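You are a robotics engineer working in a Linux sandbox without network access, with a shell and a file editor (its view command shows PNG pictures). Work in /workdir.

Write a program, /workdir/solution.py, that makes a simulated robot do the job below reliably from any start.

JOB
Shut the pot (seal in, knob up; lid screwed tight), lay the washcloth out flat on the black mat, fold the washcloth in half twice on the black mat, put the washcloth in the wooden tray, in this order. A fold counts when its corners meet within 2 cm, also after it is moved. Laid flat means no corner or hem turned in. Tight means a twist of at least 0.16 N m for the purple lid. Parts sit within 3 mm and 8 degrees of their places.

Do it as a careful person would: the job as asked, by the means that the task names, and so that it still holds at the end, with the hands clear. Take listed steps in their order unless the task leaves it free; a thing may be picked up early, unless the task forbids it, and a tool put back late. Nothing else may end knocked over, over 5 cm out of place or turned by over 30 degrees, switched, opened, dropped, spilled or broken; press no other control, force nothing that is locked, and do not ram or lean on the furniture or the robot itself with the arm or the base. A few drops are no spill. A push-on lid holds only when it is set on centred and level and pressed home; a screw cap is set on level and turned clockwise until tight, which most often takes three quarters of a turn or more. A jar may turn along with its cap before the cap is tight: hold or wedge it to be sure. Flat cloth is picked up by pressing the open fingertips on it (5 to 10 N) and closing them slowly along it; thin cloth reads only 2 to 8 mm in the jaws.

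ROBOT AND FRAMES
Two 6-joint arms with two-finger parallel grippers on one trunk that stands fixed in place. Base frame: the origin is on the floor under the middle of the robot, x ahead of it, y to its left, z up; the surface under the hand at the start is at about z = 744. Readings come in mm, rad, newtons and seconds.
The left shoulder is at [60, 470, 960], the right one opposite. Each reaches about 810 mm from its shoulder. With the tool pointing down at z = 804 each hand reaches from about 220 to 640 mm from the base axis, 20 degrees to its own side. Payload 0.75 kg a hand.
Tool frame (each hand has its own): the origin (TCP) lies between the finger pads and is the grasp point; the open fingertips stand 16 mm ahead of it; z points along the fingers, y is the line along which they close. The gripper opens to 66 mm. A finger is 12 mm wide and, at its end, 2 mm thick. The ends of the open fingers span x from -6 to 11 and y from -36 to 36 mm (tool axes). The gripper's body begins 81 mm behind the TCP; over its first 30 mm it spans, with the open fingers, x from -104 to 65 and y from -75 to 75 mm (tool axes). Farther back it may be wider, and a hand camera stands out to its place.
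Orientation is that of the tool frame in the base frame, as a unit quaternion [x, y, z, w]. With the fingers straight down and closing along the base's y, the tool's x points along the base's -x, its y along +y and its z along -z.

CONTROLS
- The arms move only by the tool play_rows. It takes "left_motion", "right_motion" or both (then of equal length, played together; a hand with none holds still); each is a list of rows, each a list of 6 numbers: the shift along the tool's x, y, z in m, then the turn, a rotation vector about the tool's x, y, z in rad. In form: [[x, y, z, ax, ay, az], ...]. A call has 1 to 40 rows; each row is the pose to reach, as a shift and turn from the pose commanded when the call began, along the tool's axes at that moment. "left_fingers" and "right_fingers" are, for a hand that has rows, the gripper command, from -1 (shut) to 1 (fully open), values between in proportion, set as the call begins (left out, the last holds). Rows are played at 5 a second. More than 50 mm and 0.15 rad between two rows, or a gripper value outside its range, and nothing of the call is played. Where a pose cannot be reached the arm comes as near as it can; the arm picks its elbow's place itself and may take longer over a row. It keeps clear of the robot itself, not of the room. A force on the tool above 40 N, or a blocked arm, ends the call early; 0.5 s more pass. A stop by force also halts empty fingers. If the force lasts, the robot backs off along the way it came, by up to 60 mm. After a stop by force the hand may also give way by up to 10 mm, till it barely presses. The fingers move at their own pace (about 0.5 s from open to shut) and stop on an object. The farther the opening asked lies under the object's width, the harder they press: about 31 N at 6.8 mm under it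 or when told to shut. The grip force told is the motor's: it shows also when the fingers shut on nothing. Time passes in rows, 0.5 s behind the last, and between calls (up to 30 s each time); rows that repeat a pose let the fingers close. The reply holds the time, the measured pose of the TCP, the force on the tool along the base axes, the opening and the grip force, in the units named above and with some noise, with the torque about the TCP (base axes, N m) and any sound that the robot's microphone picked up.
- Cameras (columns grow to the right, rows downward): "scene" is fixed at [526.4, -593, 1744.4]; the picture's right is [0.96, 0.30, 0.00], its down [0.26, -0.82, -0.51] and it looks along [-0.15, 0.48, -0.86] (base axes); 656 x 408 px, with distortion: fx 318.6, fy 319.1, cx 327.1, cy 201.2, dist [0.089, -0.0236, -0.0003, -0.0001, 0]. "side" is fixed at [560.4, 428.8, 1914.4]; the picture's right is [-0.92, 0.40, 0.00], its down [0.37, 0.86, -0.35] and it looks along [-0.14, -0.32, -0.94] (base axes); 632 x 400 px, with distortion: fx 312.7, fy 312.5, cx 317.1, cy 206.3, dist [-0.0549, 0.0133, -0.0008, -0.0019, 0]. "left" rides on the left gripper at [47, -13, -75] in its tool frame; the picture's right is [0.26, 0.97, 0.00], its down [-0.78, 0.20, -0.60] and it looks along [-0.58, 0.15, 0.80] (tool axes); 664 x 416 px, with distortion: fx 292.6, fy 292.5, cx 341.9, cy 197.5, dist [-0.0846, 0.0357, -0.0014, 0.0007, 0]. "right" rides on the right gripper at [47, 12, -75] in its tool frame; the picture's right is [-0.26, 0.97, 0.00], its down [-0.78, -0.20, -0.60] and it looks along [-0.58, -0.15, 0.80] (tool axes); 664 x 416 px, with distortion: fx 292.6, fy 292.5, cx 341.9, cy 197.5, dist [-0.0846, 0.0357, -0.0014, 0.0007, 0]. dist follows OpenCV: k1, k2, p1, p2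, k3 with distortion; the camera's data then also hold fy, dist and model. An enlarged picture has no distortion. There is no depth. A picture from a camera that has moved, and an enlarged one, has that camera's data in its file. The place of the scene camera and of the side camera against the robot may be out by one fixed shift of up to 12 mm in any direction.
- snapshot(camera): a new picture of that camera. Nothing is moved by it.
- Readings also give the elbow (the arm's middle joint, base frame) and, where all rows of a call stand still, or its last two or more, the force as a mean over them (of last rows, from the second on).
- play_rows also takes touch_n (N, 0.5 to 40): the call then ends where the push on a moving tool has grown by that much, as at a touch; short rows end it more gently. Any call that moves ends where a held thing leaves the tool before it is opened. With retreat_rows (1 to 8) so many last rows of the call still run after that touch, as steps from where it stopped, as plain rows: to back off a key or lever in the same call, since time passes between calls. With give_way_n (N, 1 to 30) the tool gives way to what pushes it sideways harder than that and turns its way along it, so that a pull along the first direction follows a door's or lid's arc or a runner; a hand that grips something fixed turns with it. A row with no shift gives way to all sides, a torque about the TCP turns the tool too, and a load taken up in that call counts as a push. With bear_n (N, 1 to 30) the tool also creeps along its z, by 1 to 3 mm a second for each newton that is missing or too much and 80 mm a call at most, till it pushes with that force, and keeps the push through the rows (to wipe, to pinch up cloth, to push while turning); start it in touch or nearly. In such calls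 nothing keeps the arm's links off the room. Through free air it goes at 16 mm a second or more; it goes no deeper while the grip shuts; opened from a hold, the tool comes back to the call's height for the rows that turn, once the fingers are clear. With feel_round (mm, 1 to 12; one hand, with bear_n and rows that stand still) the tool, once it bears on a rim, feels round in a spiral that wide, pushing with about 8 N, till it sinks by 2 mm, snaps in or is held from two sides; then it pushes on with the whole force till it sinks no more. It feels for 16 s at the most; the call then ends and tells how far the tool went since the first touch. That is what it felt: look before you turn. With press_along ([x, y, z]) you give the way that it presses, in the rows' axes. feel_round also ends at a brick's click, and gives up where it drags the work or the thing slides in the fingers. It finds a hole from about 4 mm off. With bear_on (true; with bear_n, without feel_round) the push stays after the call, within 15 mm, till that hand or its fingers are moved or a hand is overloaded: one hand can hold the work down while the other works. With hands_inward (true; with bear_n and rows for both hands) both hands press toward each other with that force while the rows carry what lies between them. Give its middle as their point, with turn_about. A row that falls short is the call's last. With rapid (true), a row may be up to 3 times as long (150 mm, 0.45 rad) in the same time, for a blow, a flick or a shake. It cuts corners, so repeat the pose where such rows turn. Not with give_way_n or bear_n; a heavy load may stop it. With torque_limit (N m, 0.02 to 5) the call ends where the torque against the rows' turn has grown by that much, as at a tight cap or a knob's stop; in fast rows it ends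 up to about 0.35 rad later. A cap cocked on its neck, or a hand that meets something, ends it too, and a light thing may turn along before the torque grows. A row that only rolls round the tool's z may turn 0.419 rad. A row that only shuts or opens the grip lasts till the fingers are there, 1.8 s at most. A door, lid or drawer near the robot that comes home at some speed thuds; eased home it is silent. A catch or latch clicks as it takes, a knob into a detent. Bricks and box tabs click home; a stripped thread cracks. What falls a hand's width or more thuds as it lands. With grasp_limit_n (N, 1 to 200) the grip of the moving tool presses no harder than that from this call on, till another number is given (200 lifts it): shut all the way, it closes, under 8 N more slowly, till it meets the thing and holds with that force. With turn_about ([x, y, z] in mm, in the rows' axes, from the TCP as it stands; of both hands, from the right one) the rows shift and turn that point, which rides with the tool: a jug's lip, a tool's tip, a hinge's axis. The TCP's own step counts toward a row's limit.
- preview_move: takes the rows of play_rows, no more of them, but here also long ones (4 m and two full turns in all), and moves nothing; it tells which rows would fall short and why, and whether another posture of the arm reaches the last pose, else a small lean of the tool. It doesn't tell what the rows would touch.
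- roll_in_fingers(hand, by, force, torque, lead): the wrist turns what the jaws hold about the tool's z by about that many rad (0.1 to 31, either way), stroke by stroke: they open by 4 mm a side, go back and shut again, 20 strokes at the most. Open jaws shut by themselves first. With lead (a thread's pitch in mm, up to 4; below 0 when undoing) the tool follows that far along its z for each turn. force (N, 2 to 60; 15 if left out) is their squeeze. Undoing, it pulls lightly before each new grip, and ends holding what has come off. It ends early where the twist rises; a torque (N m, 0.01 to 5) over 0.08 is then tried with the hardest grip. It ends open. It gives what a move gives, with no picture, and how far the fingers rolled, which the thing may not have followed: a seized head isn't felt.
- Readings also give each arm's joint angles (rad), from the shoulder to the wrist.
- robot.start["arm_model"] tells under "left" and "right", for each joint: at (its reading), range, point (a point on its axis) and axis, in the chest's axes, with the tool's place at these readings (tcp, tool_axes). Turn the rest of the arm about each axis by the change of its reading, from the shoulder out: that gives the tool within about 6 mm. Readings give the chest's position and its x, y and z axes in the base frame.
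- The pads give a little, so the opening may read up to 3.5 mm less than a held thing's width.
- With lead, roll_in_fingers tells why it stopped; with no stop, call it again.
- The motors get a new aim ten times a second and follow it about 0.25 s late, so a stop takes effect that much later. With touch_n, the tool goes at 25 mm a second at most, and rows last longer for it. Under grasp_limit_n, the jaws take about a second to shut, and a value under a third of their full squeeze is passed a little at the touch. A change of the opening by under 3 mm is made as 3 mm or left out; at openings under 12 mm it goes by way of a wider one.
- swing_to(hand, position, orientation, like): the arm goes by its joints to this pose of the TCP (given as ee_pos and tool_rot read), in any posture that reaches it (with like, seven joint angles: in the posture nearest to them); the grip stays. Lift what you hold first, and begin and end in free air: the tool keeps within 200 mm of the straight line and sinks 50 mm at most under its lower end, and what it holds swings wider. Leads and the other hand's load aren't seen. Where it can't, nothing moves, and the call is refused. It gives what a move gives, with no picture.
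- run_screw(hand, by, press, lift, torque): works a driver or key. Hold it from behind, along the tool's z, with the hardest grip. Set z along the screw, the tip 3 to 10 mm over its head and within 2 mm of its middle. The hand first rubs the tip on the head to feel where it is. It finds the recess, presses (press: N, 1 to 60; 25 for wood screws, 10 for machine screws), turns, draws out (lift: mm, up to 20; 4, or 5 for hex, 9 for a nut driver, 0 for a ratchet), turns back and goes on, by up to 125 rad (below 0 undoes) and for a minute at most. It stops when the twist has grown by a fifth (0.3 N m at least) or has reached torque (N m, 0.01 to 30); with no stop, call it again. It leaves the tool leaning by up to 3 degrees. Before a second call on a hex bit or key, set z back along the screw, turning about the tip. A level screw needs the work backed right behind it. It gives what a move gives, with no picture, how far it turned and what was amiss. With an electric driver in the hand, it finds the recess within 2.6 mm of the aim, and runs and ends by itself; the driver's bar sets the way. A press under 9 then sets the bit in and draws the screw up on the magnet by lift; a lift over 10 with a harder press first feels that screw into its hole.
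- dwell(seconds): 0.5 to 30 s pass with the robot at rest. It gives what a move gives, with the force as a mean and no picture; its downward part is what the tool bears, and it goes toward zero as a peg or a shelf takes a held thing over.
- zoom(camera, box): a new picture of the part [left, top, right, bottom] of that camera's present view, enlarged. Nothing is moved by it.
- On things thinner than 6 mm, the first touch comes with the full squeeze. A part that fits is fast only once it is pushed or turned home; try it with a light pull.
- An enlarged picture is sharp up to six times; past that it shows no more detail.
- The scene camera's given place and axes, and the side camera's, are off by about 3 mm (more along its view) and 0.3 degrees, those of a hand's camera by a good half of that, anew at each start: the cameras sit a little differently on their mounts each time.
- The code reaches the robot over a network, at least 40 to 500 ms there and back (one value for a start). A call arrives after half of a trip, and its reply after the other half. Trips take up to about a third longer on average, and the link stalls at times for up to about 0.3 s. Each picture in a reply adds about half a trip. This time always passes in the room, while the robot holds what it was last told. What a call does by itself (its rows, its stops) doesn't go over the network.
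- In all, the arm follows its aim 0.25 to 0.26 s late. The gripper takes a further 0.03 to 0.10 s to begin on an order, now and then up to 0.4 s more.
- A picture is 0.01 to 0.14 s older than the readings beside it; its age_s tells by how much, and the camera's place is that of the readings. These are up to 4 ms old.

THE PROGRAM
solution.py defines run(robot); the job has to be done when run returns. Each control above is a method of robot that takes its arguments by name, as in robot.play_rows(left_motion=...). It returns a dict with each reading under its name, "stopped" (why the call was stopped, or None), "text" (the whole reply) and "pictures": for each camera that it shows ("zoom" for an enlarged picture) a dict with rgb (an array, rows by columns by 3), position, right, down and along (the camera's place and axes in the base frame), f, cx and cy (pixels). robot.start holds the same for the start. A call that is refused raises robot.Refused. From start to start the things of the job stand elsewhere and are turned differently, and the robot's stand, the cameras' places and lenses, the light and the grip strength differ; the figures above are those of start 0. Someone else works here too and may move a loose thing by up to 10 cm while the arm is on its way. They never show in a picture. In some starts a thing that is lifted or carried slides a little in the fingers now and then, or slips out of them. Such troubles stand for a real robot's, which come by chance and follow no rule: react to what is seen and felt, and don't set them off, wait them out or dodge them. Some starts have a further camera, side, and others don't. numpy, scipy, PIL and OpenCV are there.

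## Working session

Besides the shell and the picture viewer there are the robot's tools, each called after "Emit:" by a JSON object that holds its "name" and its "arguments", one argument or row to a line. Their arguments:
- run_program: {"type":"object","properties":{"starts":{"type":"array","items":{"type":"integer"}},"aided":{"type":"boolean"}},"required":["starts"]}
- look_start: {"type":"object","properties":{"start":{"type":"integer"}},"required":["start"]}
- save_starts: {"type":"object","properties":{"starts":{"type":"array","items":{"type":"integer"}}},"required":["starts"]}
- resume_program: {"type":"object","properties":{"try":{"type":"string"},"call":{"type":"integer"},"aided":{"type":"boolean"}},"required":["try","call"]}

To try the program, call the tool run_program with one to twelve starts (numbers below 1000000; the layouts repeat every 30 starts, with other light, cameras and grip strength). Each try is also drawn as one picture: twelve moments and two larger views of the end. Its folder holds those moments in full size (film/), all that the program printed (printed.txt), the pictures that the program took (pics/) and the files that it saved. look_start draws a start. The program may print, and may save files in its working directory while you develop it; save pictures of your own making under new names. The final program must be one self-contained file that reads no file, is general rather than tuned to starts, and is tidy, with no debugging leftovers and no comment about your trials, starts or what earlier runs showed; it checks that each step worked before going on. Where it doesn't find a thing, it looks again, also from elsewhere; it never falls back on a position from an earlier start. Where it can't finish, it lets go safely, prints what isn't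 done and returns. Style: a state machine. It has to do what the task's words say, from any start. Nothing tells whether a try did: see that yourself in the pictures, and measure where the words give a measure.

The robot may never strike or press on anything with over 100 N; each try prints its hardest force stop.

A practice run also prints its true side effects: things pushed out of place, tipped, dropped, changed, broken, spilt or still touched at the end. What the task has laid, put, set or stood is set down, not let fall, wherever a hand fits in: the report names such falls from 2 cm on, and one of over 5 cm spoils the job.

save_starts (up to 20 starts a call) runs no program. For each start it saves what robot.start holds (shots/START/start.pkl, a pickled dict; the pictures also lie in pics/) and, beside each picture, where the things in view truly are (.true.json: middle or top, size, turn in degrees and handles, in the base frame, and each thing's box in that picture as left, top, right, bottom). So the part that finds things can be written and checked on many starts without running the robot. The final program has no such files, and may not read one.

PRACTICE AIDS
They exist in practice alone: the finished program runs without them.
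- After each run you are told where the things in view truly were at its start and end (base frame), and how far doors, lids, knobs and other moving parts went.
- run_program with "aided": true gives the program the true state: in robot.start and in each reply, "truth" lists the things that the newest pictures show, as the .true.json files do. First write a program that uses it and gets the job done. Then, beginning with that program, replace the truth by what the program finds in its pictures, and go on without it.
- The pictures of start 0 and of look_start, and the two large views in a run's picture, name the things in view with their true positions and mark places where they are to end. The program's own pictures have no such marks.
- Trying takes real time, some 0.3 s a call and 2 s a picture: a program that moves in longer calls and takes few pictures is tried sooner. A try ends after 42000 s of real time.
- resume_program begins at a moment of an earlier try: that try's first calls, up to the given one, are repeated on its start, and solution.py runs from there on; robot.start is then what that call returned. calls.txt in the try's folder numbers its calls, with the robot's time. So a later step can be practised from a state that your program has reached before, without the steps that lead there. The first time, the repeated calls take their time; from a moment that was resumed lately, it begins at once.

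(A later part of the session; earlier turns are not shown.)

```bash
cd /workdir && wc -l solution.py && grep -c "DEV" solution.py; python3 tools/lint.py; ls
```

```text
2326 solution.py
0
unused globals []
unused in Hand ['SCOOP_MARGIN']
attr never read: set()
default never overridden outline per_side
default never overridden shut rows
default never overridden __init__ draw
default never overridden __init__ press
default never overridden run state
undefined set() long []
__pycache__
build
exp
lg
mk
old
pics
queue.txt
rl
runs
sh
shots
show
solution.py
src
src_ctx11
src_ctx13
src_ctx15
src_ctx16
src_ctx18
src_ctx19
src_ctx20a
src_ctx20b
src_ctx21a
src_ctx22a
src_ctx22b
src_ctx24
src_ctx24b
src_ctx25
src_ctx25b
src_ctx26a
src_ctx27a
src_ctx28
src_ctx28b
src_ctx8
start0
tools
v
viz
```

Emit:
{"name": "run_program", "arguments": {
  "starts": [1000,1001,1002,1003,1004,1005,1006,1007,1008,1009,1010,1011]
}}

```text
start 1000: the program ran to its end; ended at 1618 s after 759 calls; force stops 0; side effects: none; picture: runs/252_start1000/film.png
truly, at the start (base frame, mm): body butter pot middle [437.0, 290.0, 766.0], turned 108.0 degrees; white seal middle [360.0, 431.0, 746.0], turned 111.0 degrees; purple lid middle [353.0, 353.0, 750.0], turned -166.0 degrees; washcloth middle [593.0, 368.0, 759.0], its own corners [[661.0, 384.0, 741.0], [662.0, 288.0, 741.0], [516.0, 400.0, 742.0], [549.0, 497.0, 741.0]], 30% lying open; black mat top [540.0, 0.0, 744.0], turned -90.0 degrees; cloth tray top [615.0, -400.0, 746.0], turned -83.0 degrees
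truly, at the end (base frame, mm): body butter pot middle [432.0, 291.0, 766.0], turned 97.0 degrees; white seal middle [431.0, 292.0, 792.0], turned 117.0 degrees; purple lid middle [432.0, 291.0, 793.0], turned 104.0 degrees; washcloth middle [557.0, -407.0, 750.0], its own corners [[597.0, -316.0, 751.0], [600.0, -317.0, 750.0], [611.0, -324.0, 747.0], [598.0, -318.0, 758.0]], 26% lying open; black mat top [540.0, 0.0, 744.0], turned -90.0 degrees; cloth tray top [615.0, -402.0, 746.0], turned -82.0 degrees; wooden tray middle [615.0, -402.0, 754.0], turned -82.0 degrees
fold_once: the first fold is not neat
fold_twice: the corners of the strip's tail do not meet
lay: the cloth slipped or the hand was stopped
fold_twice: the corners of the strip's tail do not meet
trail: the fingers got no hold of the cloth
Done.

start 1001: the program ran to its end; ended at 468 s after 312 calls; force stops 0; side effects: none; picture: runs/252_start1001/film.png
truly, at the start (base frame, mm): body butter pot middle [298.0, 301.0, 766.0], turned -161.0 degrees; white seal middle [233.0, 428.0, 746.0], turned 97.0 degrees; purple lid middle [333.0, 467.0, 750.0], turned -138.0 degrees; washcloth middle [534.0, 377.0, 756.0], its own corners [[569.0, 379.0, 746.0], [573.0, 287.0, 741.0], [475.0, 414.0, 741.0], [500.0, 529.0, 744.0]], 29% lying open; black mat top [440.0, 0.0, 744.0], turned -90.0 degrees; cloth tray top [498.0, -369.0, 746.0], turned -84.0 degrees; wooden tray middle [498.0, -369.0, 754.0], turned -84.0 degrees
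truly, at the end (base frame, mm): body butter pot middle [324.0, 258.0, 766.0], turned -139.0 degrees; white seal middle [323.0, 258.0, 792.0], turned 101.0 degrees; purple lid middle [266.0, 319.0, 750.0], turned -65.0 degrees; washcloth middle [534.0, 377.0, 756.0], its own corners [[569.0, 379.0, 746.0], [573.0, 287.0, 741.0], [475.0, 414.0, 741.0], [500.0, 529.0, 744.0]], 29% lying open; black mat top [440.0, 0.0, 744.0], turned -90.0 degrees; cloth tray top [498.0, -369.0, 746.0], turned -84.0 degrees; wooden tray middle [498.0, -369.0, 754.0], turned -84.0 degrees
turn_lid: the capped pot was not found within reach
turn_lid: the capped pot was not found within reach
turn_lid: the capped pot was not found within reach
turn_lid: the capped pot was not found within reach
turn_lid: the capped pot was not found within reach
turn_lid: the capped pot was not found within reach
turn_lid: the capped pot was not found within reach
turn_lid: the capped pot was not found within reach
turn_lid: the capped pot was not found within reach
turn_lid: the capped pot was not found within reach
Not done: shut the pot; lay the washcloth flat; fold the washcloth twice; put the washcloth in the tray

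start 1002: the program ran to its end; ended at 1862 s after 920 calls; force stops 1, the hardest at 42 N; side effects: none; picture: runs/252_start1002/film.png
truly, at the start (base frame, mm): body butter pot middle [391.0, 278.0, 766.0], turned 90.0 degrees; white seal middle [386.0, 436.0, 746.0], turned -82.0 degrees; purple lid middle [470.0, 508.0, 750.0], turned -61.0 degrees; washcloth middle [575.0, 325.0, 755.0], its own corners [[622.0, 330.0, 745.0], [620.0, 247.0, 741.0], [535.0, 310.0, 741.0], [547.0, 486.0, 742.0]], 36% lying open; black mat top [540.0, 0.0, 744.0], turned -90.0 degrees; cloth tray top [584.0, -380.0, 746.0], turned -85.0 degrees
truly, at the end (base frame, mm): body butter pot middle [381.0, 281.0, 766.0], turned 74.0 degrees; white seal middle [380.0, 282.0, 792.0], turned -123.0 degrees; purple lid middle [381.0, 281.0, 793.0], turned 161.0 degrees; washcloth middle [531.0, -386.0, 751.0], its own corners [[582.0, -302.0, 760.0], [584.0, -310.0, 752.0], [577.0, -301.0, 752.0], [581.0, -297.0, 753.0]], 26% lying open; black mat top [540.0, 0.0, 744.0], turned -90.0 degrees; cloth tray top [585.0, -381.0, 746.0], turned -85.0 degrees; wooden tray middle [585.0, -381.0, 754.0], turned -85.0 degrees
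fold_twice: the corners of the strip's tail do not meet
fold_twice: the corners of the strip's tail do not meet
trail: the cloth is out of reach
fold_twice: the second fold is not neat
fold_once: the first fold is not neat
Done.

start 1003: the program ran to its end; ended at 1477 s after 773 calls; force stops 0; side effects: none; picture: runs/252_start1003/film.png
truly, at the start (base frame, mm): body butter pot middle [354.0, 429.0, 766.0], turned 7.0 degrees; white seal middle [268.0, 482.0, 746.0], turned -109.0 degrees; purple lid middle [355.0, 527.0, 750.0], turned 66.0 degrees; washcloth middle [579.0, 408.0, 762.0], its own corners [[604.0, 407.0, 741.0], [662.0, 328.0, 750.0], [494.0, 432.0, 742.0], [527.0, 526.0, 741.0]], 29% lying open; black mat top [490.0, 50.0, 744.0], turned -90.0 degrees; cloth tray top [493.0, -357.0, 746.0], turned -98.0 degrees
truly, at the end (base frame, mm): body butter pot middle [343.0, 425.0, 766.0], turned -31.0 degrees; white seal middle [343.0, 426.0, 792.0], turned -157.0 degrees; purple lid middle [343.0, 425.0, 793.0], turned -97.0 degrees; washcloth middle [433.0, -350.0, 751.0], its own corners [[497.0, -279.0, 755.0], [502.0, -287.0, 750.0], [498.0, -274.0, 767.0], [498.0, -294.0, 751.0]], 25% lying open; black mat top [490.0, 50.0, 744.0], turned -90.0 degrees; cloth tray top [493.0, -357.0, 746.0], turned -98.0 degrees; wooden tray middle [493.0, -357.0, 754.0], turned -98.0 degrees
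press_seal: the seal is not home
press_seal: the seal is not home
fold_twice: the corners of the strip's tail do not meet
fold_twice: the corners of the strip's tail do not meet
fold_once: the first fold is not neat
Done.

start 1004: the program ran to its end; ended at 792 s after 397 calls; force stops 0; side effects: none; picture: runs/252_start1004/film.png
truly, at the start (base frame, mm): body butter pot middle [339.0, 327.0, 766.0], turned -68.0 degrees; white seal middle [357.0, 444.0, 746.0], turned 83.0 degrees; purple lid middle [335.0, 545.0, 750.0], turned -18.0 degrees; washcloth middle [546.0, 432.0, 762.0], its own corners [[562.0, 430.0, 741.0], [601.0, 344.0, 741.0], [467.0, 466.0, 741.0], [480.0, 557.0, 742.0]], 26% lying open; black mat top [490.0, 50.0, 744.0], turned -90.0 degrees; cloth tray top [463.0, -355.0, 746.0], turned -90.0 degrees
truly, at the end (base frame, mm): body butter pot middle [327.0, 335.0, 766.0], turned -121.0 degrees; white seal middle [327.0, 336.0, 792.0], turned 8.0 degrees; purple lid middle [327.0, 335.0, 793.0], turned 164.0 degrees; washcloth middle [415.0, -357.0, 750.0], its own corners [[474.0, -279.0, 752.0], [476.0, -282.0, 751.0], [479.0, -287.0, 750.0], [475.0, -278.0, 760.0]], 26% lying open; black mat top [490.0, 50.0, 744.0], turned -90.0 degrees; cloth tray top [463.0, -356.0, 746.0], turned -90.0 degrees; wooden tray middle [463.0, -356.0, 754.0], turned -90.0 degrees
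fold_twice: the cloth slipped or the hand was stopped
Done.

start 1005: the program ran to its end; ended at 648 s after 325 calls; force stops 0; side effects: none; picture: runs/252_start1005/film.png
truly, at the start (base frame, mm): body butter pot middle [352.0, 399.0, 766.0], turned -26.0 degrees; white seal middle [276.0, 403.0, 746.0], turned 6.0 degrees; purple lid middle [342.0, 508.0, 750.0], turned 153.0 degrees; washcloth middle [564.0, 402.0, 757.0], its own corners [[608.0, 405.0, 745.0], [610.0, 311.0, 741.0], [512.0, 449.0, 741.0], [533.0, 547.0, 742.0]], 31% lying open; black mat top [490.0, 50.0, 744.0], turned -90.0 degrees; cloth tray top [571.0, -327.0, 746.0], turned -93.0 degrees
truly, at the end (base frame, mm): body butter pot middle [342.0, 399.0, 766.0], turned -34.0 degrees; white seal middle [341.0, 399.0, 792.0], turned -5.0 degrees; purple lid middle [342.0, 399.0, 793.0], turned 44.0 degrees; washcloth middle [519.0, -328.0, 750.0], its own corners [[580.0, -253.0, 758.0], [580.0, -246.0, 751.0], [582.0, -251.0, 750.0], [585.0, -258.0, 748.0]], 27% lying open; black mat top [490.0, 50.0, 744.0], turned -90.0 degrees; cloth tray top [570.0, -328.0, 746.0], turned -93.0 degrees; wooden tray middle [570.0, -328.0, 754.0], turned -93.0 degrees
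trail: the fingers got no hold of the cloth
Done.

start 1006: the program ran to its end; ended at 2406 s after 1169 calls; force stops 0; side effects: none; picture: runs/252_start1006/film.png
truly, at the start (base frame, mm): body butter pot middle [360.0, 265.0, 766.0], turned 18.0 degrees; white seal middle [435.0, 355.0, 746.0], turned 178.0 degrees; purple lid middle [430.0, 463.0, 750.0], turned 1.0 degrees; washcloth middle [623.0, 392.0, 761.0], its own corners [[649.0, 413.0, 741.0], [705.0, 320.0, 741.0], [535.0, 403.0, 742.0], [574.0, 491.0, 743.0]], 27% lying open; black mat top [540.0, 0.0, 744.0], turned -90.0 degrees; cloth tray top [538.0, -396.0, 746.0], turned -96.0 degrees
truly, at the end (base frame, mm): body butter pot middle [347.0, 263.0, 766.0], turned -26.0 degrees; white seal middle [347.0, 264.0, 792.0], turned 115.0 degrees; purple lid middle [347.0, 263.0, 793.0], turned 168.0 degrees; washcloth middle [483.0, -393.0, 750.0], its own corners [[551.0, -318.0, 751.0], [551.0, -327.0, 758.0], [557.0, -332.0, 747.0], [555.0, -323.0, 752.0]], 26% lying open; black mat top [540.0, 0.0, 744.0], turned -90.0 degrees; cloth tray top [538.0, -397.0, 746.0], turned -96.0 degrees; wooden tray middle [538.0, -397.0, 754.0], turned -96.0 degrees
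stretch: no second corner trails
fold_twice: the corners of the strip's tail do not meet
stow: the fingers got no hold of the cloth
lay: the cloth slipped or the hand was stopped
stretch: no second corner trails
look_into_tray: the folds have come apart
trail: the cloth does not hang from the hand
Done.

start 1007: the program ran to its end; ended at 485 s after 250 calls; force stops 0; side effects: none; picture: runs/252_start1007/film.png
truly, at the start (base frame, mm): body butter pot middle [381.0, 340.0, 766.0], turned 1.0 degrees; white seal middle [367.0, 270.0, 746.0], turned -107.0 degrees; purple lid middle [412.0, 439.0, 750.0], turned 103.0 degrees; washcloth middle [634.0, 390.0, 760.0], its own corners [[635.0, 375.0, 741.0], [657.0, 295.0, 741.0], [556.0, 441.0, 741.0], [628.0, 523.0, 742.0]], 27% lying open; black mat top [540.0, 0.0, 744.0], turned -90.0 degrees; cloth tray top [494.0, -378.0, 746.0], turned -89.0 degrees
truly, at the end (base frame, mm): body butter pot middle [423.0, 326.0, 766.0], turned -5.0 degrees; white seal middle [422.0, 326.0, 792.0], turned -113.0 degrees; purple lid middle [423.0, 326.0, 793.0], turned -26.0 degrees; washcloth middle [463.0, -376.0, 750.0], its own corners [[528.0, -303.0, 747.0], [522.0, -295.0, 747.0], [523.0, -298.0, 749.0], [531.0, -309.0, 747.0]], 27% lying open; black mat top [540.0, 0.0, 744.0], turned -90.0 degrees; cloth tray top [494.0, -378.0, 746.0], turned -89.0 degrees; wooden tray middle [494.0, -378.0, 754.0], turned -89.0 degrees
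Done.

start 1008: the program ran to its end; ended at 629 s after 315 calls; force stops 0; side effects: none; picture: runs/252_start1008/film.png
truly, at the start (base frame, mm): body butter pot middle [393.0, 372.0, 766.0], turned 174.0 degrees; white seal middle [311.0, 407.0, 746.0], turned -19.0 degrees; purple lid middle [384.0, 592.0, 750.0], turned 67.0 degrees; washcloth middle [586.0, 395.0, 757.0], its own corners [[632.0, 392.0, 747.0], [614.0, 311.0, 741.0], [535.0, 452.0, 741.0], [576.0, 545.0, 751.0]], 28% lying open; black mat top [490.0, 50.0, 744.0], turned -90.0 degrees; cloth tray top [479.0, -324.0, 746.0], turned -91.0 degrees
truly, at the end (base frame, mm): body butter pot middle [383.0, 374.0, 766.0], turned 168.0 degrees; white seal middle [383.0, 374.0, 792.0], turned -27.0 degrees; purple lid middle [383.0, 374.0, 793.0], turned -63.0 degrees; washcloth middle [421.0, -322.0, 750.0], its own corners [[481.0, -247.0, 748.0], [483.0, -248.0, 747.0], [481.0, -243.0, 758.0], [481.0, -238.0, 749.0]], 26% lying open; black mat top [490.0, 50.0, 744.0], turned -90.0 degrees; cloth tray top [479.0, -324.0, 746.0], turned -91.0 degrees; wooden tray middle [479.0, -324.0, 754.0], turned -91.0 degrees
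Done.

start 1009: the program ran to its end; ended at 521 s after 302 calls; force stops 0; side effects: none; picture: runs/252_start1009/film.png
truly, at the start (base frame, mm): body butter pot middle [336.0, 286.0, 766.0], turned 176.0 degrees; white seal middle [451.0, 560.0, 746.0], turned 86.0 degrees; purple lid middle [317.0, 384.0, 750.0], turned -173.0 degrees; washcloth middle [551.0, 314.0, 756.0], its own corners [[587.0, 313.0, 741.0], [618.0, 223.0, 750.0], [498.0, 308.0, 741.0], [502.0, 458.0, 742.0]], 37% lying open; black mat top [490.0, 0.0, 744.0], turned -90.0 degrees; cloth tray top [483.0, -407.0, 746.0], turned -109.0 degrees
truly, at the end (base frame, mm): body butter pot middle [332.0, 286.0, 766.0], turned 168.0 degrees; white seal middle [332.0, 287.0, 792.0], turned 23.0 degrees; purple lid middle [332.0, 286.0, 793.0], turned 87.0 degrees; washcloth middle [426.0, -386.0, 750.0], its own corners [[504.0, -325.0, 747.0], [507.0, -322.0, 751.0], [508.0, -326.0, 752.0], [507.0, -333.0, 747.0]], 27% lying open; black mat top [490.0, 0.0, 744.0], turned -90.0 degrees; cloth tray top [483.0, -408.0, 746.0], turned -109.0 degrees; wooden tray middle [483.0, -408.0, 754.0], turned -109.0 degrees
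Done.

start 1010: the program ran to its end; ended at 516 s after 252 calls; force stops 0; side effects: none; picture: runs/252_start1010/film.png
truly, at the start (base frame, mm): body butter pot middle [353.0, 337.0, 766.0], turned -120.0 degrees; white seal middle [324.0, 585.0, 746.0], turned 110.0 degrees; purple lid middle [375.0, 496.0, 750.0], turned 164.0 degrees; washcloth middle [572.0, 397.0, 760.0], its own corners [[609.0, 393.0, 747.0], [600.0, 302.0, 741.0], [522.0, 464.0, 741.0], [592.0, 554.0, 747.0]], 29% lying open; black mat top [490.0, 50.0, 744.0], turned -90.0 degrees; cloth tray top [465.0, -347.0, 746.0], turned -88.0 degrees
truly, at the end (base frame, mm): body butter pot middle [343.0, 341.0, 766.0], turned -139.0 degrees; white seal middle [343.0, 341.0, 792.0], turned 43.0 degrees; purple lid middle [343.0, 341.0, 793.0], turned 28.0 degrees; washcloth middle [420.0, -350.0, 750.0], its own corners [[473.0, -266.0, 750.0], [480.0, -278.0, 747.0], [480.0, -269.0, 755.0], [478.0, -264.0, 752.0]], 27% lying open; black mat top [490.0, 50.0, 744.0], turned -90.0 degrees; cloth tray top [465.0, -349.0, 746.0], turned -88.0 degrees; wooden tray middle [465.0, -349.0, 754.0], turned -88.0 degrees
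Done.

start 1011: the program ran to its end; ended at 427 s after 252 calls; force stops 0; side effects: none; picture: runs/252_start1011/film.png
truly, at the start (base frame, mm): body butter pot middle [404.0, 276.0, 766.0], turned -51.0 degrees; white seal middle [300.0, 306.0, 746.0], turned -160.0 degrees; purple lid middle [401.0, 503.0, 750.0], turned -74.0 degrees; washcloth middle [570.0, 361.0, 756.0], its own corners [[605.0, 353.0, 741.0], [632.0, 261.0, 748.0], [499.0, 405.0, 741.0], [556.0, 520.0, 742.0]], 35% lying open; black mat top [490.0, 0.0, 744.0], turned -90.0 degrees; cloth tray top [577.0, -377.0, 746.0], turned -84.0 degrees
truly, at the end (base frame, mm): body butter pot middle [397.0, 277.0, 766.0], turned -62.0 degrees; white seal middle [397.0, 278.0, 792.0], turned -173.0 degrees; purple lid middle [397.0, 277.0, 793.0], turned 162.0 degrees; washcloth middle [520.0, -384.0, 750.0], its own corners [[572.0, -303.0, 748.0], [574.0, -305.0, 747.0], [578.0, -305.0, 759.0], [575.0, -296.0, 753.0]], 27% lying open; black mat top [490.0, 0.0, 744.0], turned -90.0 degrees; cloth tray top [578.0, -378.0, 746.0], turned -83.0 degrees; wooden tray middle [578.0, -378.0, 754.0], turned -83.0 degrees
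Done.
```

View /workdir/runs/252_start1001/film.png

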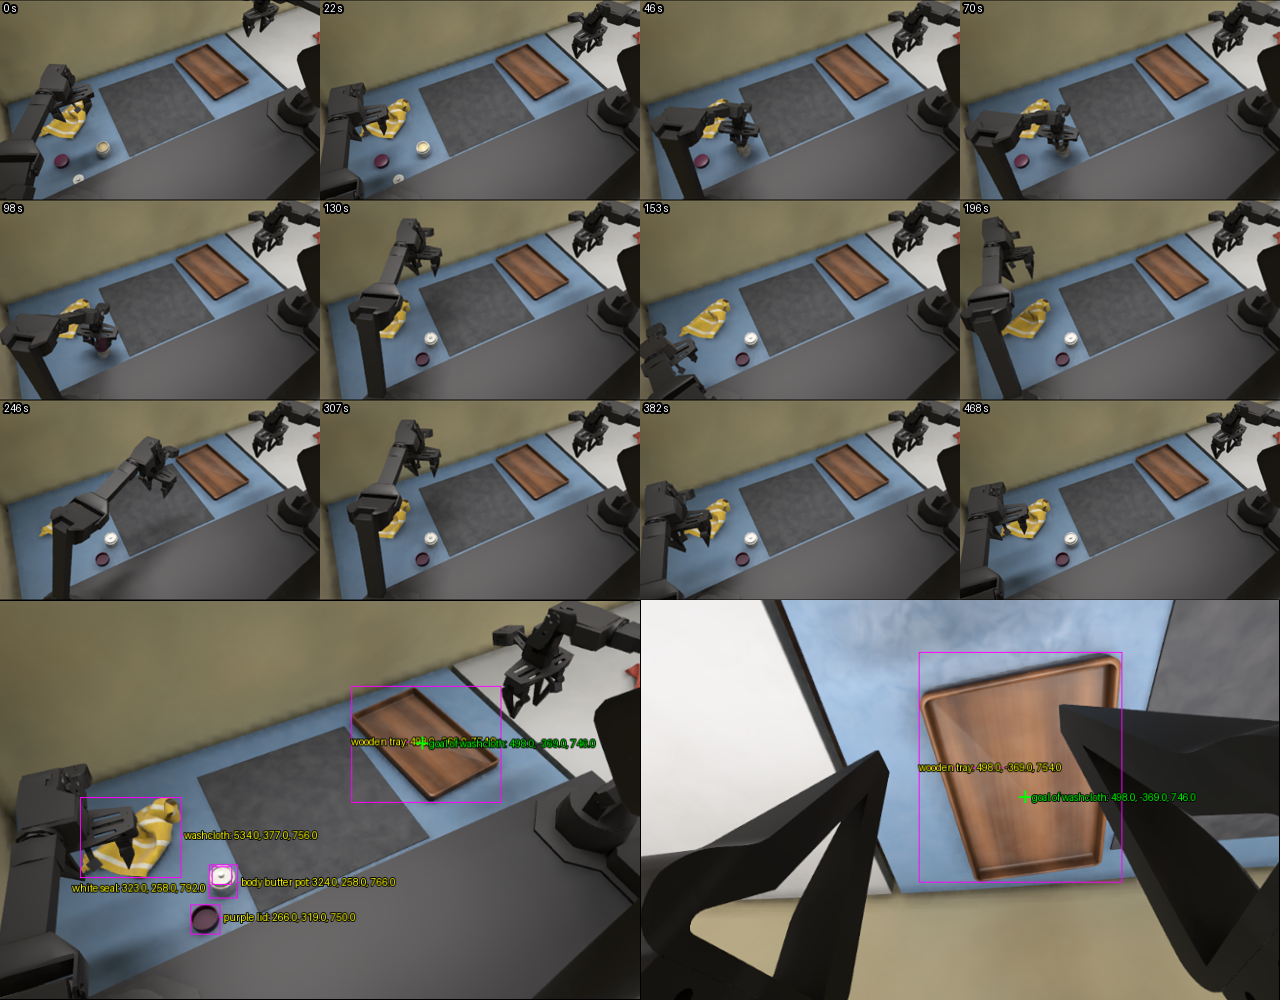

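```bash
cd /workdir; cat src/55_pot.py src/90_main.py; ls runs/252_start1001 runs/252_start1001/pics | head -150
```

```text
class PotWork:
    """Finds, carries and fits the pot's parts with the left hand."""

    TRAVEL_Z = TABLE_Z + 105
    # Where to look, from the mat's middle.
    SEARCH = ((-110, 330), (-200, 290), (-110, 520), (-110, 140), (90, 330), (90, 520), (90, 140),
              (-200, 420), (-110, -40))
    # From the TCP to where the camera sees the pot past a held part.
    ASIDE = np.array([28.0, 72.0, 0.0])
    KNOB_WIDTH, KNOB_HEIGHT, STRADDLE, RIM_WIDTH = 12.4, 12.0, 26.0, 44.0
    LID_WIDTH, LID_DEPTH, THREAD_PITCH = 55.0, 5.0, 4.0
    SPREAD, TIGHT, FIRM_PRESS, HARD_PRESS = 38.0, 0.2, 22.0, 32.5
    # The pot is to stand this far from the walls, and at most this much nearer to the robot than the mat's middle.
    ROOM_TO_TURN, NEAREST = 110.0, 205.0

    def __init__(self, rig, mat):
        self.rig, self.mat, self.arm = rig, mat, rig.left
        self.overviews = []
        self.pot = None
        self.taken_from = None

    def travel(self, pose, opening=None):
        """Up, across above everything on the table, and down to pose."""
        high = [end.shifted(max(0.0, self.TRAVEL_Z - end.tip[2]) * UP) for end in (self.arm.pose, pose)]
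        return self.rig.move({self.arm: [high[0], halfway(self.arm, *high), high[1], pose]}, rest=2,
                             openings=None if opening is None else {self.arm: opening})

    def search(self):
        """Pictures of the table: first those at hand, then new ones."""
        yield from self.overviews[::-1][:3]
        for place in self.SEARCH:
            self.rig.move({self.arm: [lifted(self.arm, 860), watch_pose(self.arm, self.mat.place(place), 400)]},
                          speed=200, rest=2, openings={self.arm: FULL_OPENING})
            self.overviews.append(self.rig.look(self.arm.name))
            yield self.overviews[-1]

    def sightings(self, part):
        """Places where the part seems to stand: first the clear ones, then the faint ones."""
        plan, tried = Plan(self.mat.place([30, 280]), [300, 380], 2), []
        for least in (0.45, 0.3, 0.2):
            for picture in self.search() if least == 0.45 else self.overviews[-len(self.SEARCH):]:
                foot = part.spot(picture, plan, least, tried)
                log("spot", part.name, foot)  # DEV
                if foot is not None:
                    tried.append(foot)
                    yield foot, picture

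    def grip_axes(self, part, foot, picture=None):
        """Axes that keep the hand clear of the walls, and the fingers of what the picture shows; None if none do."""
        around = np.array([[x, side * (part.radius + y), 0.0]
                           for x in (-12, 0, 12) for y in range(6, 46, 4) for side in (-1, 1)])
        for tilt in (0.0, -0.15, -0.3, -0.45):
            choices = []
            for change in np.arange(-2.4, 2.41, 0.1):
                yaw, cost = self.arm.azimuth(foot) + change, 0.3 * abs(change)
                if picture is not None:
                    colour = picture.sample(picture.project(foot + around @ tool_axes(yaw).T)[None])
                    cost += 4 * (~(is_table(colour) | (colour[..., 2] < -0.3) & ~is_purple(colour))).mean()
                if self.arm.reaches(Pose.with_tip(foot, tool_axes(yaw, tilt))):
                    choices.append((cost, yaw))
            if choices:
                log("grip yaw", np.degrees(min(choices)[1]), "tilt", tilt, "cost", min(choices)[0])  # DEV
                return tool_axes(min(choices)[1], tilt)
        return None

    def measure(self, part, foot, **options):
        self.close_up = self.rig.look_at(self.arm.name, part.box(foot, 14))
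        return part.measure(self.close_up, foot, **options)

    def hover(self, part, known=None):
        """Brings the open hand over the part, trying a known place first; returns the part's exact place."""
        for foot, picture in chain([] if known is None else [(known, None)], self.sightings(part)):
            above = foot + max(part.height + 30, POT.height + 10) * UP
            if length(self.arm.pose.tip - above) > 12 or self.arm.opening < FULL_OPENING - 5:
                axes = self.grip_axes(part, foot, picture)
                if axes is None:
                    continue
                self.travel(Pose.with_tip(above, axes), FULL_OPENING)
            foot = self.measure(part, at_height(foot, TABLE_Z), rise=2.0)
            if foot is not None:
                return foot
        raise Trouble(f"the {part.name} was not found within reach")

    def grasp(self, foot, axes, clear_height, grip_height, width):
        """Shuts the fingers on a round thing at grip_height over its foot; returns the foot in the tool frame."""
        arm, rig = self.arm, self.rig
        grip = Pose.with_tip(foot + grip_height * UP, axes)
        above = grip.shifted((clear_height - grip_height + 6) * UP)
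        rig.move({arm: [halfway(arm, arm.pose, above.shifted(20 * UP)), above.shifted(20 * UP), above]},
                 speed=100, rest=2, openings={arm: width + 18})
        if rig.settle(arm, grip, 2.0, speed=50) or arm.pose.p[2] - grip.p[2] > 4:
            raise Trouble("the fingers came down on something")
        rig.shut([arm])
        log("   shut", arm.opening)  # DEV
        if abs(arm.opening + 1.5 - width) > 4:
            raise Trouble("the fingers did not close on the part")
        return arm.pose.R.T @ (foot - arm.pose.p)

    def pick(self, part, grip_height, width):
        held = self.grasp(self.hover(part), self.arm.pose.R, part.height, grip_height, width)
        self.taken_from = self.arm.pose
        return held

    def let_go(self, opening=FULL_OPENING):
        self.rig.ease([self.arm])
        self.rig.still([self.arm], 2, {self.arm: opening})
        self.rig.move({self.arm: self.arm.pose.shifted(42 * UP)}, speed=80, rest=1)
        self.taken_from = None

    def put_back(self):
        """Sets a part that is still in the fingers down where it was taken."""
        if self.taken_from is not None and self.arm.opening > 6:
            self.travel(self.taken_from.shifted(25 * UP))
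            self.rig.move({self.arm: self.taken_from}, speed=30, rest=1, touching=True)
        self.let_go(min(FULL_OPENING, self.arm.opening + 12))

    def bring(self, part, held):
        """Carries the held part to just over the pot; returns the pose in which its foot is level with the rim."""
        arm, rig = self.arm, self.rig
        start = arm.pose.R
        for change in sorted(np.arange(-2.4, 2.41, 0.1), key=abs):
            axes = turn((arm.azimuth(self.pot) + change - bearing(-start[:, 0])) * UP) @ start
            over = Pose(self.pot + (POT.height + 22) * UP - axes @ held, axes)
            aside = over.shifted(-at_height(axes @ self.ASIDE, 0.0))
            if arm.reaches(over.shifted(-40 * UP)) and arm.reaches(aside):
                break
        else:
            raise Trouble("the pot is out of reach")
        if self.travel(aside):
            raise Trouble(f"the {part.name} did not get to the pot")
        foot = self.measure(part, arm.pose.p + arm.pose.R @ held, reach=6.0, rise=6.0, held=True)
        if foot is None:
            raise Trouble(f"the {part.name} does not sit in the fingers")
        log("held", held, arm.pose.R.T @ (foot - arm.pose.p))  # DEV
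        held = arm.pose.R.T @ (foot - arm.pose.p)
        pot = self.measure(POT, self.pot)
        if pot is None:
            raise Trouble("the pot has moved")
        self.pot = pot
        level = Pose(pot + POT.height * UP - axes @ held, axes)
        rig.move({arm: [level.shifted(22 * UP), level.shifted(8 * UP)]}, speed=80, rest=2)
        if rig.settle(arm, level.shifted(3 * UP), speed=40):
            raise Trouble(f"the {part.name} did not get to the pot")
        return level

    def find_open_pot(self):
        """Looks into the pot; True if the seal is not in it."""
        self.find_pot(POT)
        return POT.coloured(self.close_up, self.pot, is_butter) > POT.coloured(self.close_up, self.pot, is_white)

    def insert_seal(self):
        level = self.bring(SEAL, self.pick(SEAL, 4.5, self.KNOB_WIDTH))
        self.rig.press(self.arm, level, self.FIRM_PRESS)
        self.let_go(24)

    def turned_axes(self, quarters):
        """The hand's axes over the pot, so many quarter turns from the arm's own heading if there is room."""
        rim = self.pot + POT.height * UP
        choices = [tool_axes(self.arm.azimuth(rim) + wrap((quarters + k) * np.pi / 2)) for k in (0, 2, 1, 3)]
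        return next((axes for axes in choices if self.arm.reaches(Pose.with_tip(rim, axes))), self.arm.pose.R)

    def centre_seal(self, quarters):
        """Takes a seal that lies askew on the rim by its knob, from straight over the pot, and presses it in.

        The fingers centre it along the line on which they close."""
        foot, axes = self.pot + (POT.height - 2) * UP, self.turned_axes(quarters)
        self.grasp(foot, axes, self.KNOB_HEIGHT + 2, 6.0, self.KNOB_WIDTH)
        self.rig.settle(self.arm, Pose.with_tip(foot + 12 * UP, axes), speed=30)
        self.rig.press(self.arm, Pose.with_tip(foot + 8 * UP, axes), self.FIRM_PRESS)
        self.let_go(24)

    def press_seal(self, quarters):
        """Feels for the rim, then presses the seal on both sides of its knob; returns how far under the rim it lies."""
        arm, rig, axes = self.arm, self.rig, self.turned_axes(quarters)
        rim = Pose(self.pot + POT.height * UP - axes @ lowest_nip(0.0), axes)
        above = rim.shifted(20 * UP)
        rig.move({arm: [halfway(arm, arm.pose, above), above]}, speed=80, rest=2, openings={arm: self.RIM_WIDTH})
        if rig.settle(arm, rim.shifted(6 * UP), speed=40) or rig.press(arm, rim, 14):
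            return 0.0
        rim = rim.shifted((arm.pose.p[2] - rim.p[2]) * UP)
        rig.ease([arm])
        rig.move({arm: rim.shifted(6 * UP)}, speed=40)
        rig.settle(arm, rim.shifted(5 * UP), speed=40, openings={arm: self.STRADDLE})
        rig.press(arm, rim.shifted(-2 * UP), self.HARD_PRESS)
        depth = rim.p[2] - arm.pose.p[2]
        log("knob rise", -depth, "rim", rim.tip[2] - 792)  # DEV
        self.let_go(self.STRADDLE)
        return depth

    def find_pot(self, part):
        """Brings the hand over the pot; first shifts it from the table's edge and from whatever leaves no room."""
        self.pot = self.hover(part, self.pot)
        nearest = [max(self.mat.centre[0] - self.NEAREST, self.arm.shoulder[0] + self.arm.TRUNK_ROOM + 30), -np.inf]
        shift = at_height(np.clip(self.pot[:2], nearest, self.arm.walls - self.ROOM_TO_TURN) - self.pot[:2], 0.0)
        if length(shift) > 12:
            self.grasp(self.pot, self.arm.pose.R, part.height + 8, 28.0, self.LID_WIDTH - 1)
            start = self.arm.pose
            self.rig.move({self.arm: [start.shifted(4 * UP), start.shifted(shift + 4 * UP), start.shifted(shift)]},
                          speed=50, rest=2)
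            self.let_go()
            self.pot = self.hover(part, self.pot + shift)

    def set_lid_on(self):
        level = self.bring(LID, self.pick(LID, 6.0, self.LID_WIDTH))
        seat = level.shifted(-self.LID_DEPTH * UP)
        self.rig.press(self.arm, seat, 10)
        log("lid rise", self.arm.pose.p[2] - seat.p[2])  # DEV
        if self.arm.pose.p[2] - seat.p[2] > 2.8:
            raise Trouble("the lid did not go over the neck")
        self.let_go()

    def free_rolls(self, tip):
        """The longest run of angles from the arm's own heading, clockwise, at which the hand has room."""
        runs = [[]]
        for change in np.arange(2.4, -2.41, -0.12):
            if self.arm.reaches(Pose.with_tip(tip, tool_axes(self.arm.azimuth(tip) + change))):
                runs[-1].append(change)
            else:
                runs.append([])
        if max(map(len, runs)) < 5:
            raise Trouble("there is no room to turn the lid")
        return max(runs, key=len)

    def turn_lid(self):
        """One clockwise stroke with the spread fingertips on the lid, pressing so that the pot stays.

        Returns how far it turned and whether the lid came tight."""
        arm, rig = self.arm, self.rig
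        self.find_pot(CAPPED_POT)
        top = self.pot + CAPPED_POT.height * UP
        rolls = self.free_rolls(top)
        touch = Pose.with_tip(top, tool_axes(arm.azimuth(top) + rolls[0]))
        above = touch.shifted(25 * UP)
        rig.move({arm: [halfway(arm, arm.pose, above), above]}, openings={arm: self.SPREAD})
        rig.settle(arm, touch.shifted(6 * UP), 1.5, speed=50)
        if rig.press(arm, touch, self.HARD_PRESS):
            raise Trouble("the fingertips did not come to bear on the lid")
        pushed, first = arm.aim, arm.roll(arm.pose)
        path = [Pose(pushed.p - self.THREAD_PITCH * angle / (2 * np.pi) * UP, pushed.R @ turn(angle * UP))
                for angle in rolls[0] - np.array(rolls[1:])]
        z0 = arm.pose.tip[2]  # DEV
        stopped = rig.play({arm: path}, touching=True, torque_limit=self.TIGHT)
        turned = first - arm.roll(arm.pose)
        log("stroke", np.degrees(turned), arm.force, arm.moment * 100, z0, arm.pose.tip - self.pot)  # DEV
        self.pot = at_height(arm.pose.tip, TABLE_Z)
        self.let_go(self.SPREAD)
        return turned, "torque" in (stopped or "")


class Job:
    """The state machine. Each state does one step, checks it and returns the next state."""

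    STEPS = ("shut the pot", "lay the washcloth flat", "fold the washcloth twice", "put the washcloth in the tray")
    # For each state: how often it may be entered, and the state to go on with after trouble in it.
    STATES = {
        "survey": (3, "survey"),
        "look_into_pot": (14, "look_into_pot"),
        "insert_seal": (5, "look_into_pot"),
        "press_seal": (10, "look_into_pot"),
        "centre_seal": (4, "look_into_pot"),
        "set_lid_on": (5, "set_lid_on"),
        "turn_lid": (10, "turn_lid"),
        "find_cloth": (40, "find_cloth"),
        "judge_cloth": (120, "find_cloth"),
        "groom": (50, "find_cloth"),
        "take_hem": (24, "find_cloth"),
        "trail": (30, "find_cloth"),
        "stretch": (24, "find_cloth"),
        "lay": (24, "find_cloth"),
        "fold_once": (10, "find_cloth"),
        "fold_twice": (10, "find_cloth"),
        "stow": (10, "find_cloth"),
        "look_into_tray": (10, "find_cloth"),
    }

    def __init__(self, robot):
        self.rig = Rig(robot)
        self.pot = self.cloth = None
        self.entered = dict.fromkeys(self.STATES, 0)
        self.steps_done = 0
        self.seal_is_out = True
        self.lid_turned = 0.0
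        self.hem_was_taken = False
        self.grooms = 0

    def run(self, state="survey"):
        while state is not None and self.entered[state] < self.STATES[state][0]:
            enter_state(self, state)  # DEV
            self.entered[state] += 1
            try:
                state = getattr(self, state)()
            except SETBACKS as trouble:
                print(f"{state}: {trouble}")
                note_trouble(self, state, trouble)  # DEV
                self.let_go()
                state = self.STATES[state][1]
        self.let_go(withdraw=True)
        left = self.STEPS[self.steps_done:]
        print("Not done: " + "; ".join(left) if left else "Done.")

    def let_go(self, withdraw=False):
        """Sets down what the hands hold, and with withdraw takes them clear of the table."""
        try:
            if self.cloth is not None:
                self.cloth.hands.set_down(self.cloth.mat)
            elif self.pot is not None:
                self.pot.put_back()
            if withdraw:
                park(self.rig)
        except SETBACKS as trouble:
            print(f"letting go: {trouble}")

    def survey(self):
        rig = self.rig
        mat = find_mat(rig.first["scene"])
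        if mat is None:
            park(rig)
            mat = find_mat(rig.look("scene"))
        if mat is None:
            raise Trouble("the mat was not found")
        note_mat(rig, mat)  # DEV
        if not calibrate_arms(rig, mat):
            raise Trouble("the hands' cameras do not agree on the mat")
        park(rig)
        walls = table_ends([rig.first["scene"], rig.look("scene")], mat) + [5, 22]
        log("walls", walls - mat.centre)  # DEV
        for arm in rig.arms:
            arm.walls = walls
        self.pot = PotWork(rig, mat)
        if PARAMS.get("skip_pot"): return skip_pot(self)  # DEV
        return "look_into_pot"

    def look_into_pot(self):
        return "insert_seal" if self.pot.find_open_pot() or self.seal_is_out else "press_seal"

    def insert_seal(self):
        self.seal_is_out = False
        self.pot.insert_seal()
        return "look_into_pot"

    def press_seal(self):
        """A seal that is not home is pressed again crosswise, and if that does not help it is centred anew."""
        presses = self.entered["press_seal"]
        depth = self.pot.press_seal(presses - 1)
        self.seal_is_out = depth > 7.5
        if not self.seal_is_out and depth > 2.5:
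            return "set_lid_on"
        if self.seal_is_out or presses % 3:
            raise Trouble("the seal is not home")
        return "centre_seal"

    def centre_seal(self):
        self.pot.find_open_pot()
        self.pot.centre_seal(self.entered["centre_seal"])
        return "look_into_pot"

    def set_lid_on(self):
        self.pot.find_pot(POT)
        self.pot.set_lid_on()
        return "turn_lid"

    def turn_lid(self):
        turned, resisted = self.pot.turn_lid()
        self.lid_turned += turned
        if not resisted or self.lid_turned < 1.5 * np.pi:
            return "turn_lid"
        self.steps_done = 1
        self.cloth = ClothWork(self.rig, self.pot.mat, self.pot.hover(CAPPED_POT, self.pot.pot))
        return "find_cloth"

    def find_cloth(self):
        self.steps_done = 1
        self.cloth.look()
        return "judge_cloth"

    def judge_cloth(self):
        """Picks the least that will get the cloth flat: stroking it, laying it again by its hem, or starting afresh."""
        cloth = self.cloth
        if cloth.lies_flat(self.grooms > 0, self.entered["lay"]):
            self.steps_done = 2
            return "fold_once"
        if cloth.lies_spread and self.grooms < 2:
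            return "groom"
        if cloth.lies_spread and cloth.sheet.flaw < TURNED_TIP and not self.hem_was_taken:
            return "take_hem"
        return "trail"

    def groom(self):
        self.grooms += 1
        self.cloth.groom()
        return "judge_cloth"

    def take_hem(self):
        self.hem_was_taken = True
        self.cloth.take_hem()
        return "lay"

    def trail(self):
        self.hem_was_taken = False
        self.cloth.pick_up()
        if self.cloth.trail():
            return "stretch"
        self.let_go()
        return "find_cloth"

    def stretch(self):
        self.cloth.stretch()
        self.cloth.take_neighbour()
        return "lay"

    def lay(self):
        self.grooms = 0
        self.cloth.lay()
        return "judge_cloth"

    def fold_once(self):
        """Every folding leaves creases, so a later one is judged a little less strictly."""
        self.cloth.leeway = np.clip(self.entered["fold_once"] - 3, 0, 4)
        self.cloth.fold_once()
        return "fold_twice"

    def fold_twice(self):
        self.cloth.fold_twice()
        self.steps_done = 3
        return "stow"

    def stow(self):
        self.cloth.stow()
        return "look_into_tray"

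    def look_into_tray(self):
        self.cloth.look_into_tray()
        self.steps_done = 4
        return None


def run(robot):
    return dev_run(robot)  # DEV
    Job(robot).run()
runs/252_start1001:
calls.txt
film
film.png
pics
printed.txt
solution.py

runs/252_start1001/pics:
000_left.json
000_left.png
000_right.json
000_right.png
000_scene.json
000_scene.png
000_side.json
000_side.png
002_left.json
002_left.png
003_right.json
003_right.png
006_left.json
006_left.png
007_right.json
007_right.png
009_left.json
009_left.png
010_right.json
010_right.png
013_left.json
013_left.png
014_right.json
014_right.png
016_left.json
016_left.png
017_right.json
017_right.png
020_left.json
020_left.png
021_right.json
021_right.png
023_scene.json
023_scene.png
025_left.json
025_left.png
028_zoom.json
028_zoom.png
030_zoom.json
030_zoom.png
037_zoom.json
037_zoom.png
038_zoom.json
038_zoom.png
052_zoom.json
052_zoom.png
074_zoom.json
074_zoom.png
077_zoom.json
077_zoom.png
083_zoom.json
083_zoom.png
084_zoom.json
084_zoom.png
094_zoom.json
094_zoom.png
096_zoom.json
096_zoom.png
099_left.json
099_left.png
101_left.json
101_left.png
103_left.json
103_left.png
106_left.json
106_left.png
108_left.json
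108_left.png
110_left.json
110_left.png
113_left.json
113_left.png
115_left.json
115_left.png
118_left.json
118_left.png
124_zoom.json
124_zoom.png
126_left.json
126_left.png
128_left.json
128_left.png
131_left.json
131_left.png
133_left.json
133_left.png
135_left.json
135_left.png
138_left.json
138_left.png
140_left.json
140_left.png
142_left.json
142_left.png
145_left.json
145_left.png
150_zoom.json
150_zoom.png
153_left.json
153_left.png
155_left.json
155_left.png
157_left.json
157_left.png
159_left.json
159_left.png
162_left.json
162_left.png
164_left.json
164_left.png
166_left.json
166_left.png
168_left.json
168_left.png
171_left.json
171_left.png
176_zoom.json
176_zoom.png
178_left.json
178_left.png
181_left.json
181_left.png
183_left.json
183_left.png
185_left.json
185_left.png
187_left.json
187_left.png
190_left.json
190_left.png
192_left.json
192_left.png
194_left.json
194_left.png
196_left.json
196_left.png
202_zoom.json
202_zoom.png
204_left.json
204_left.png
206_left.json
```

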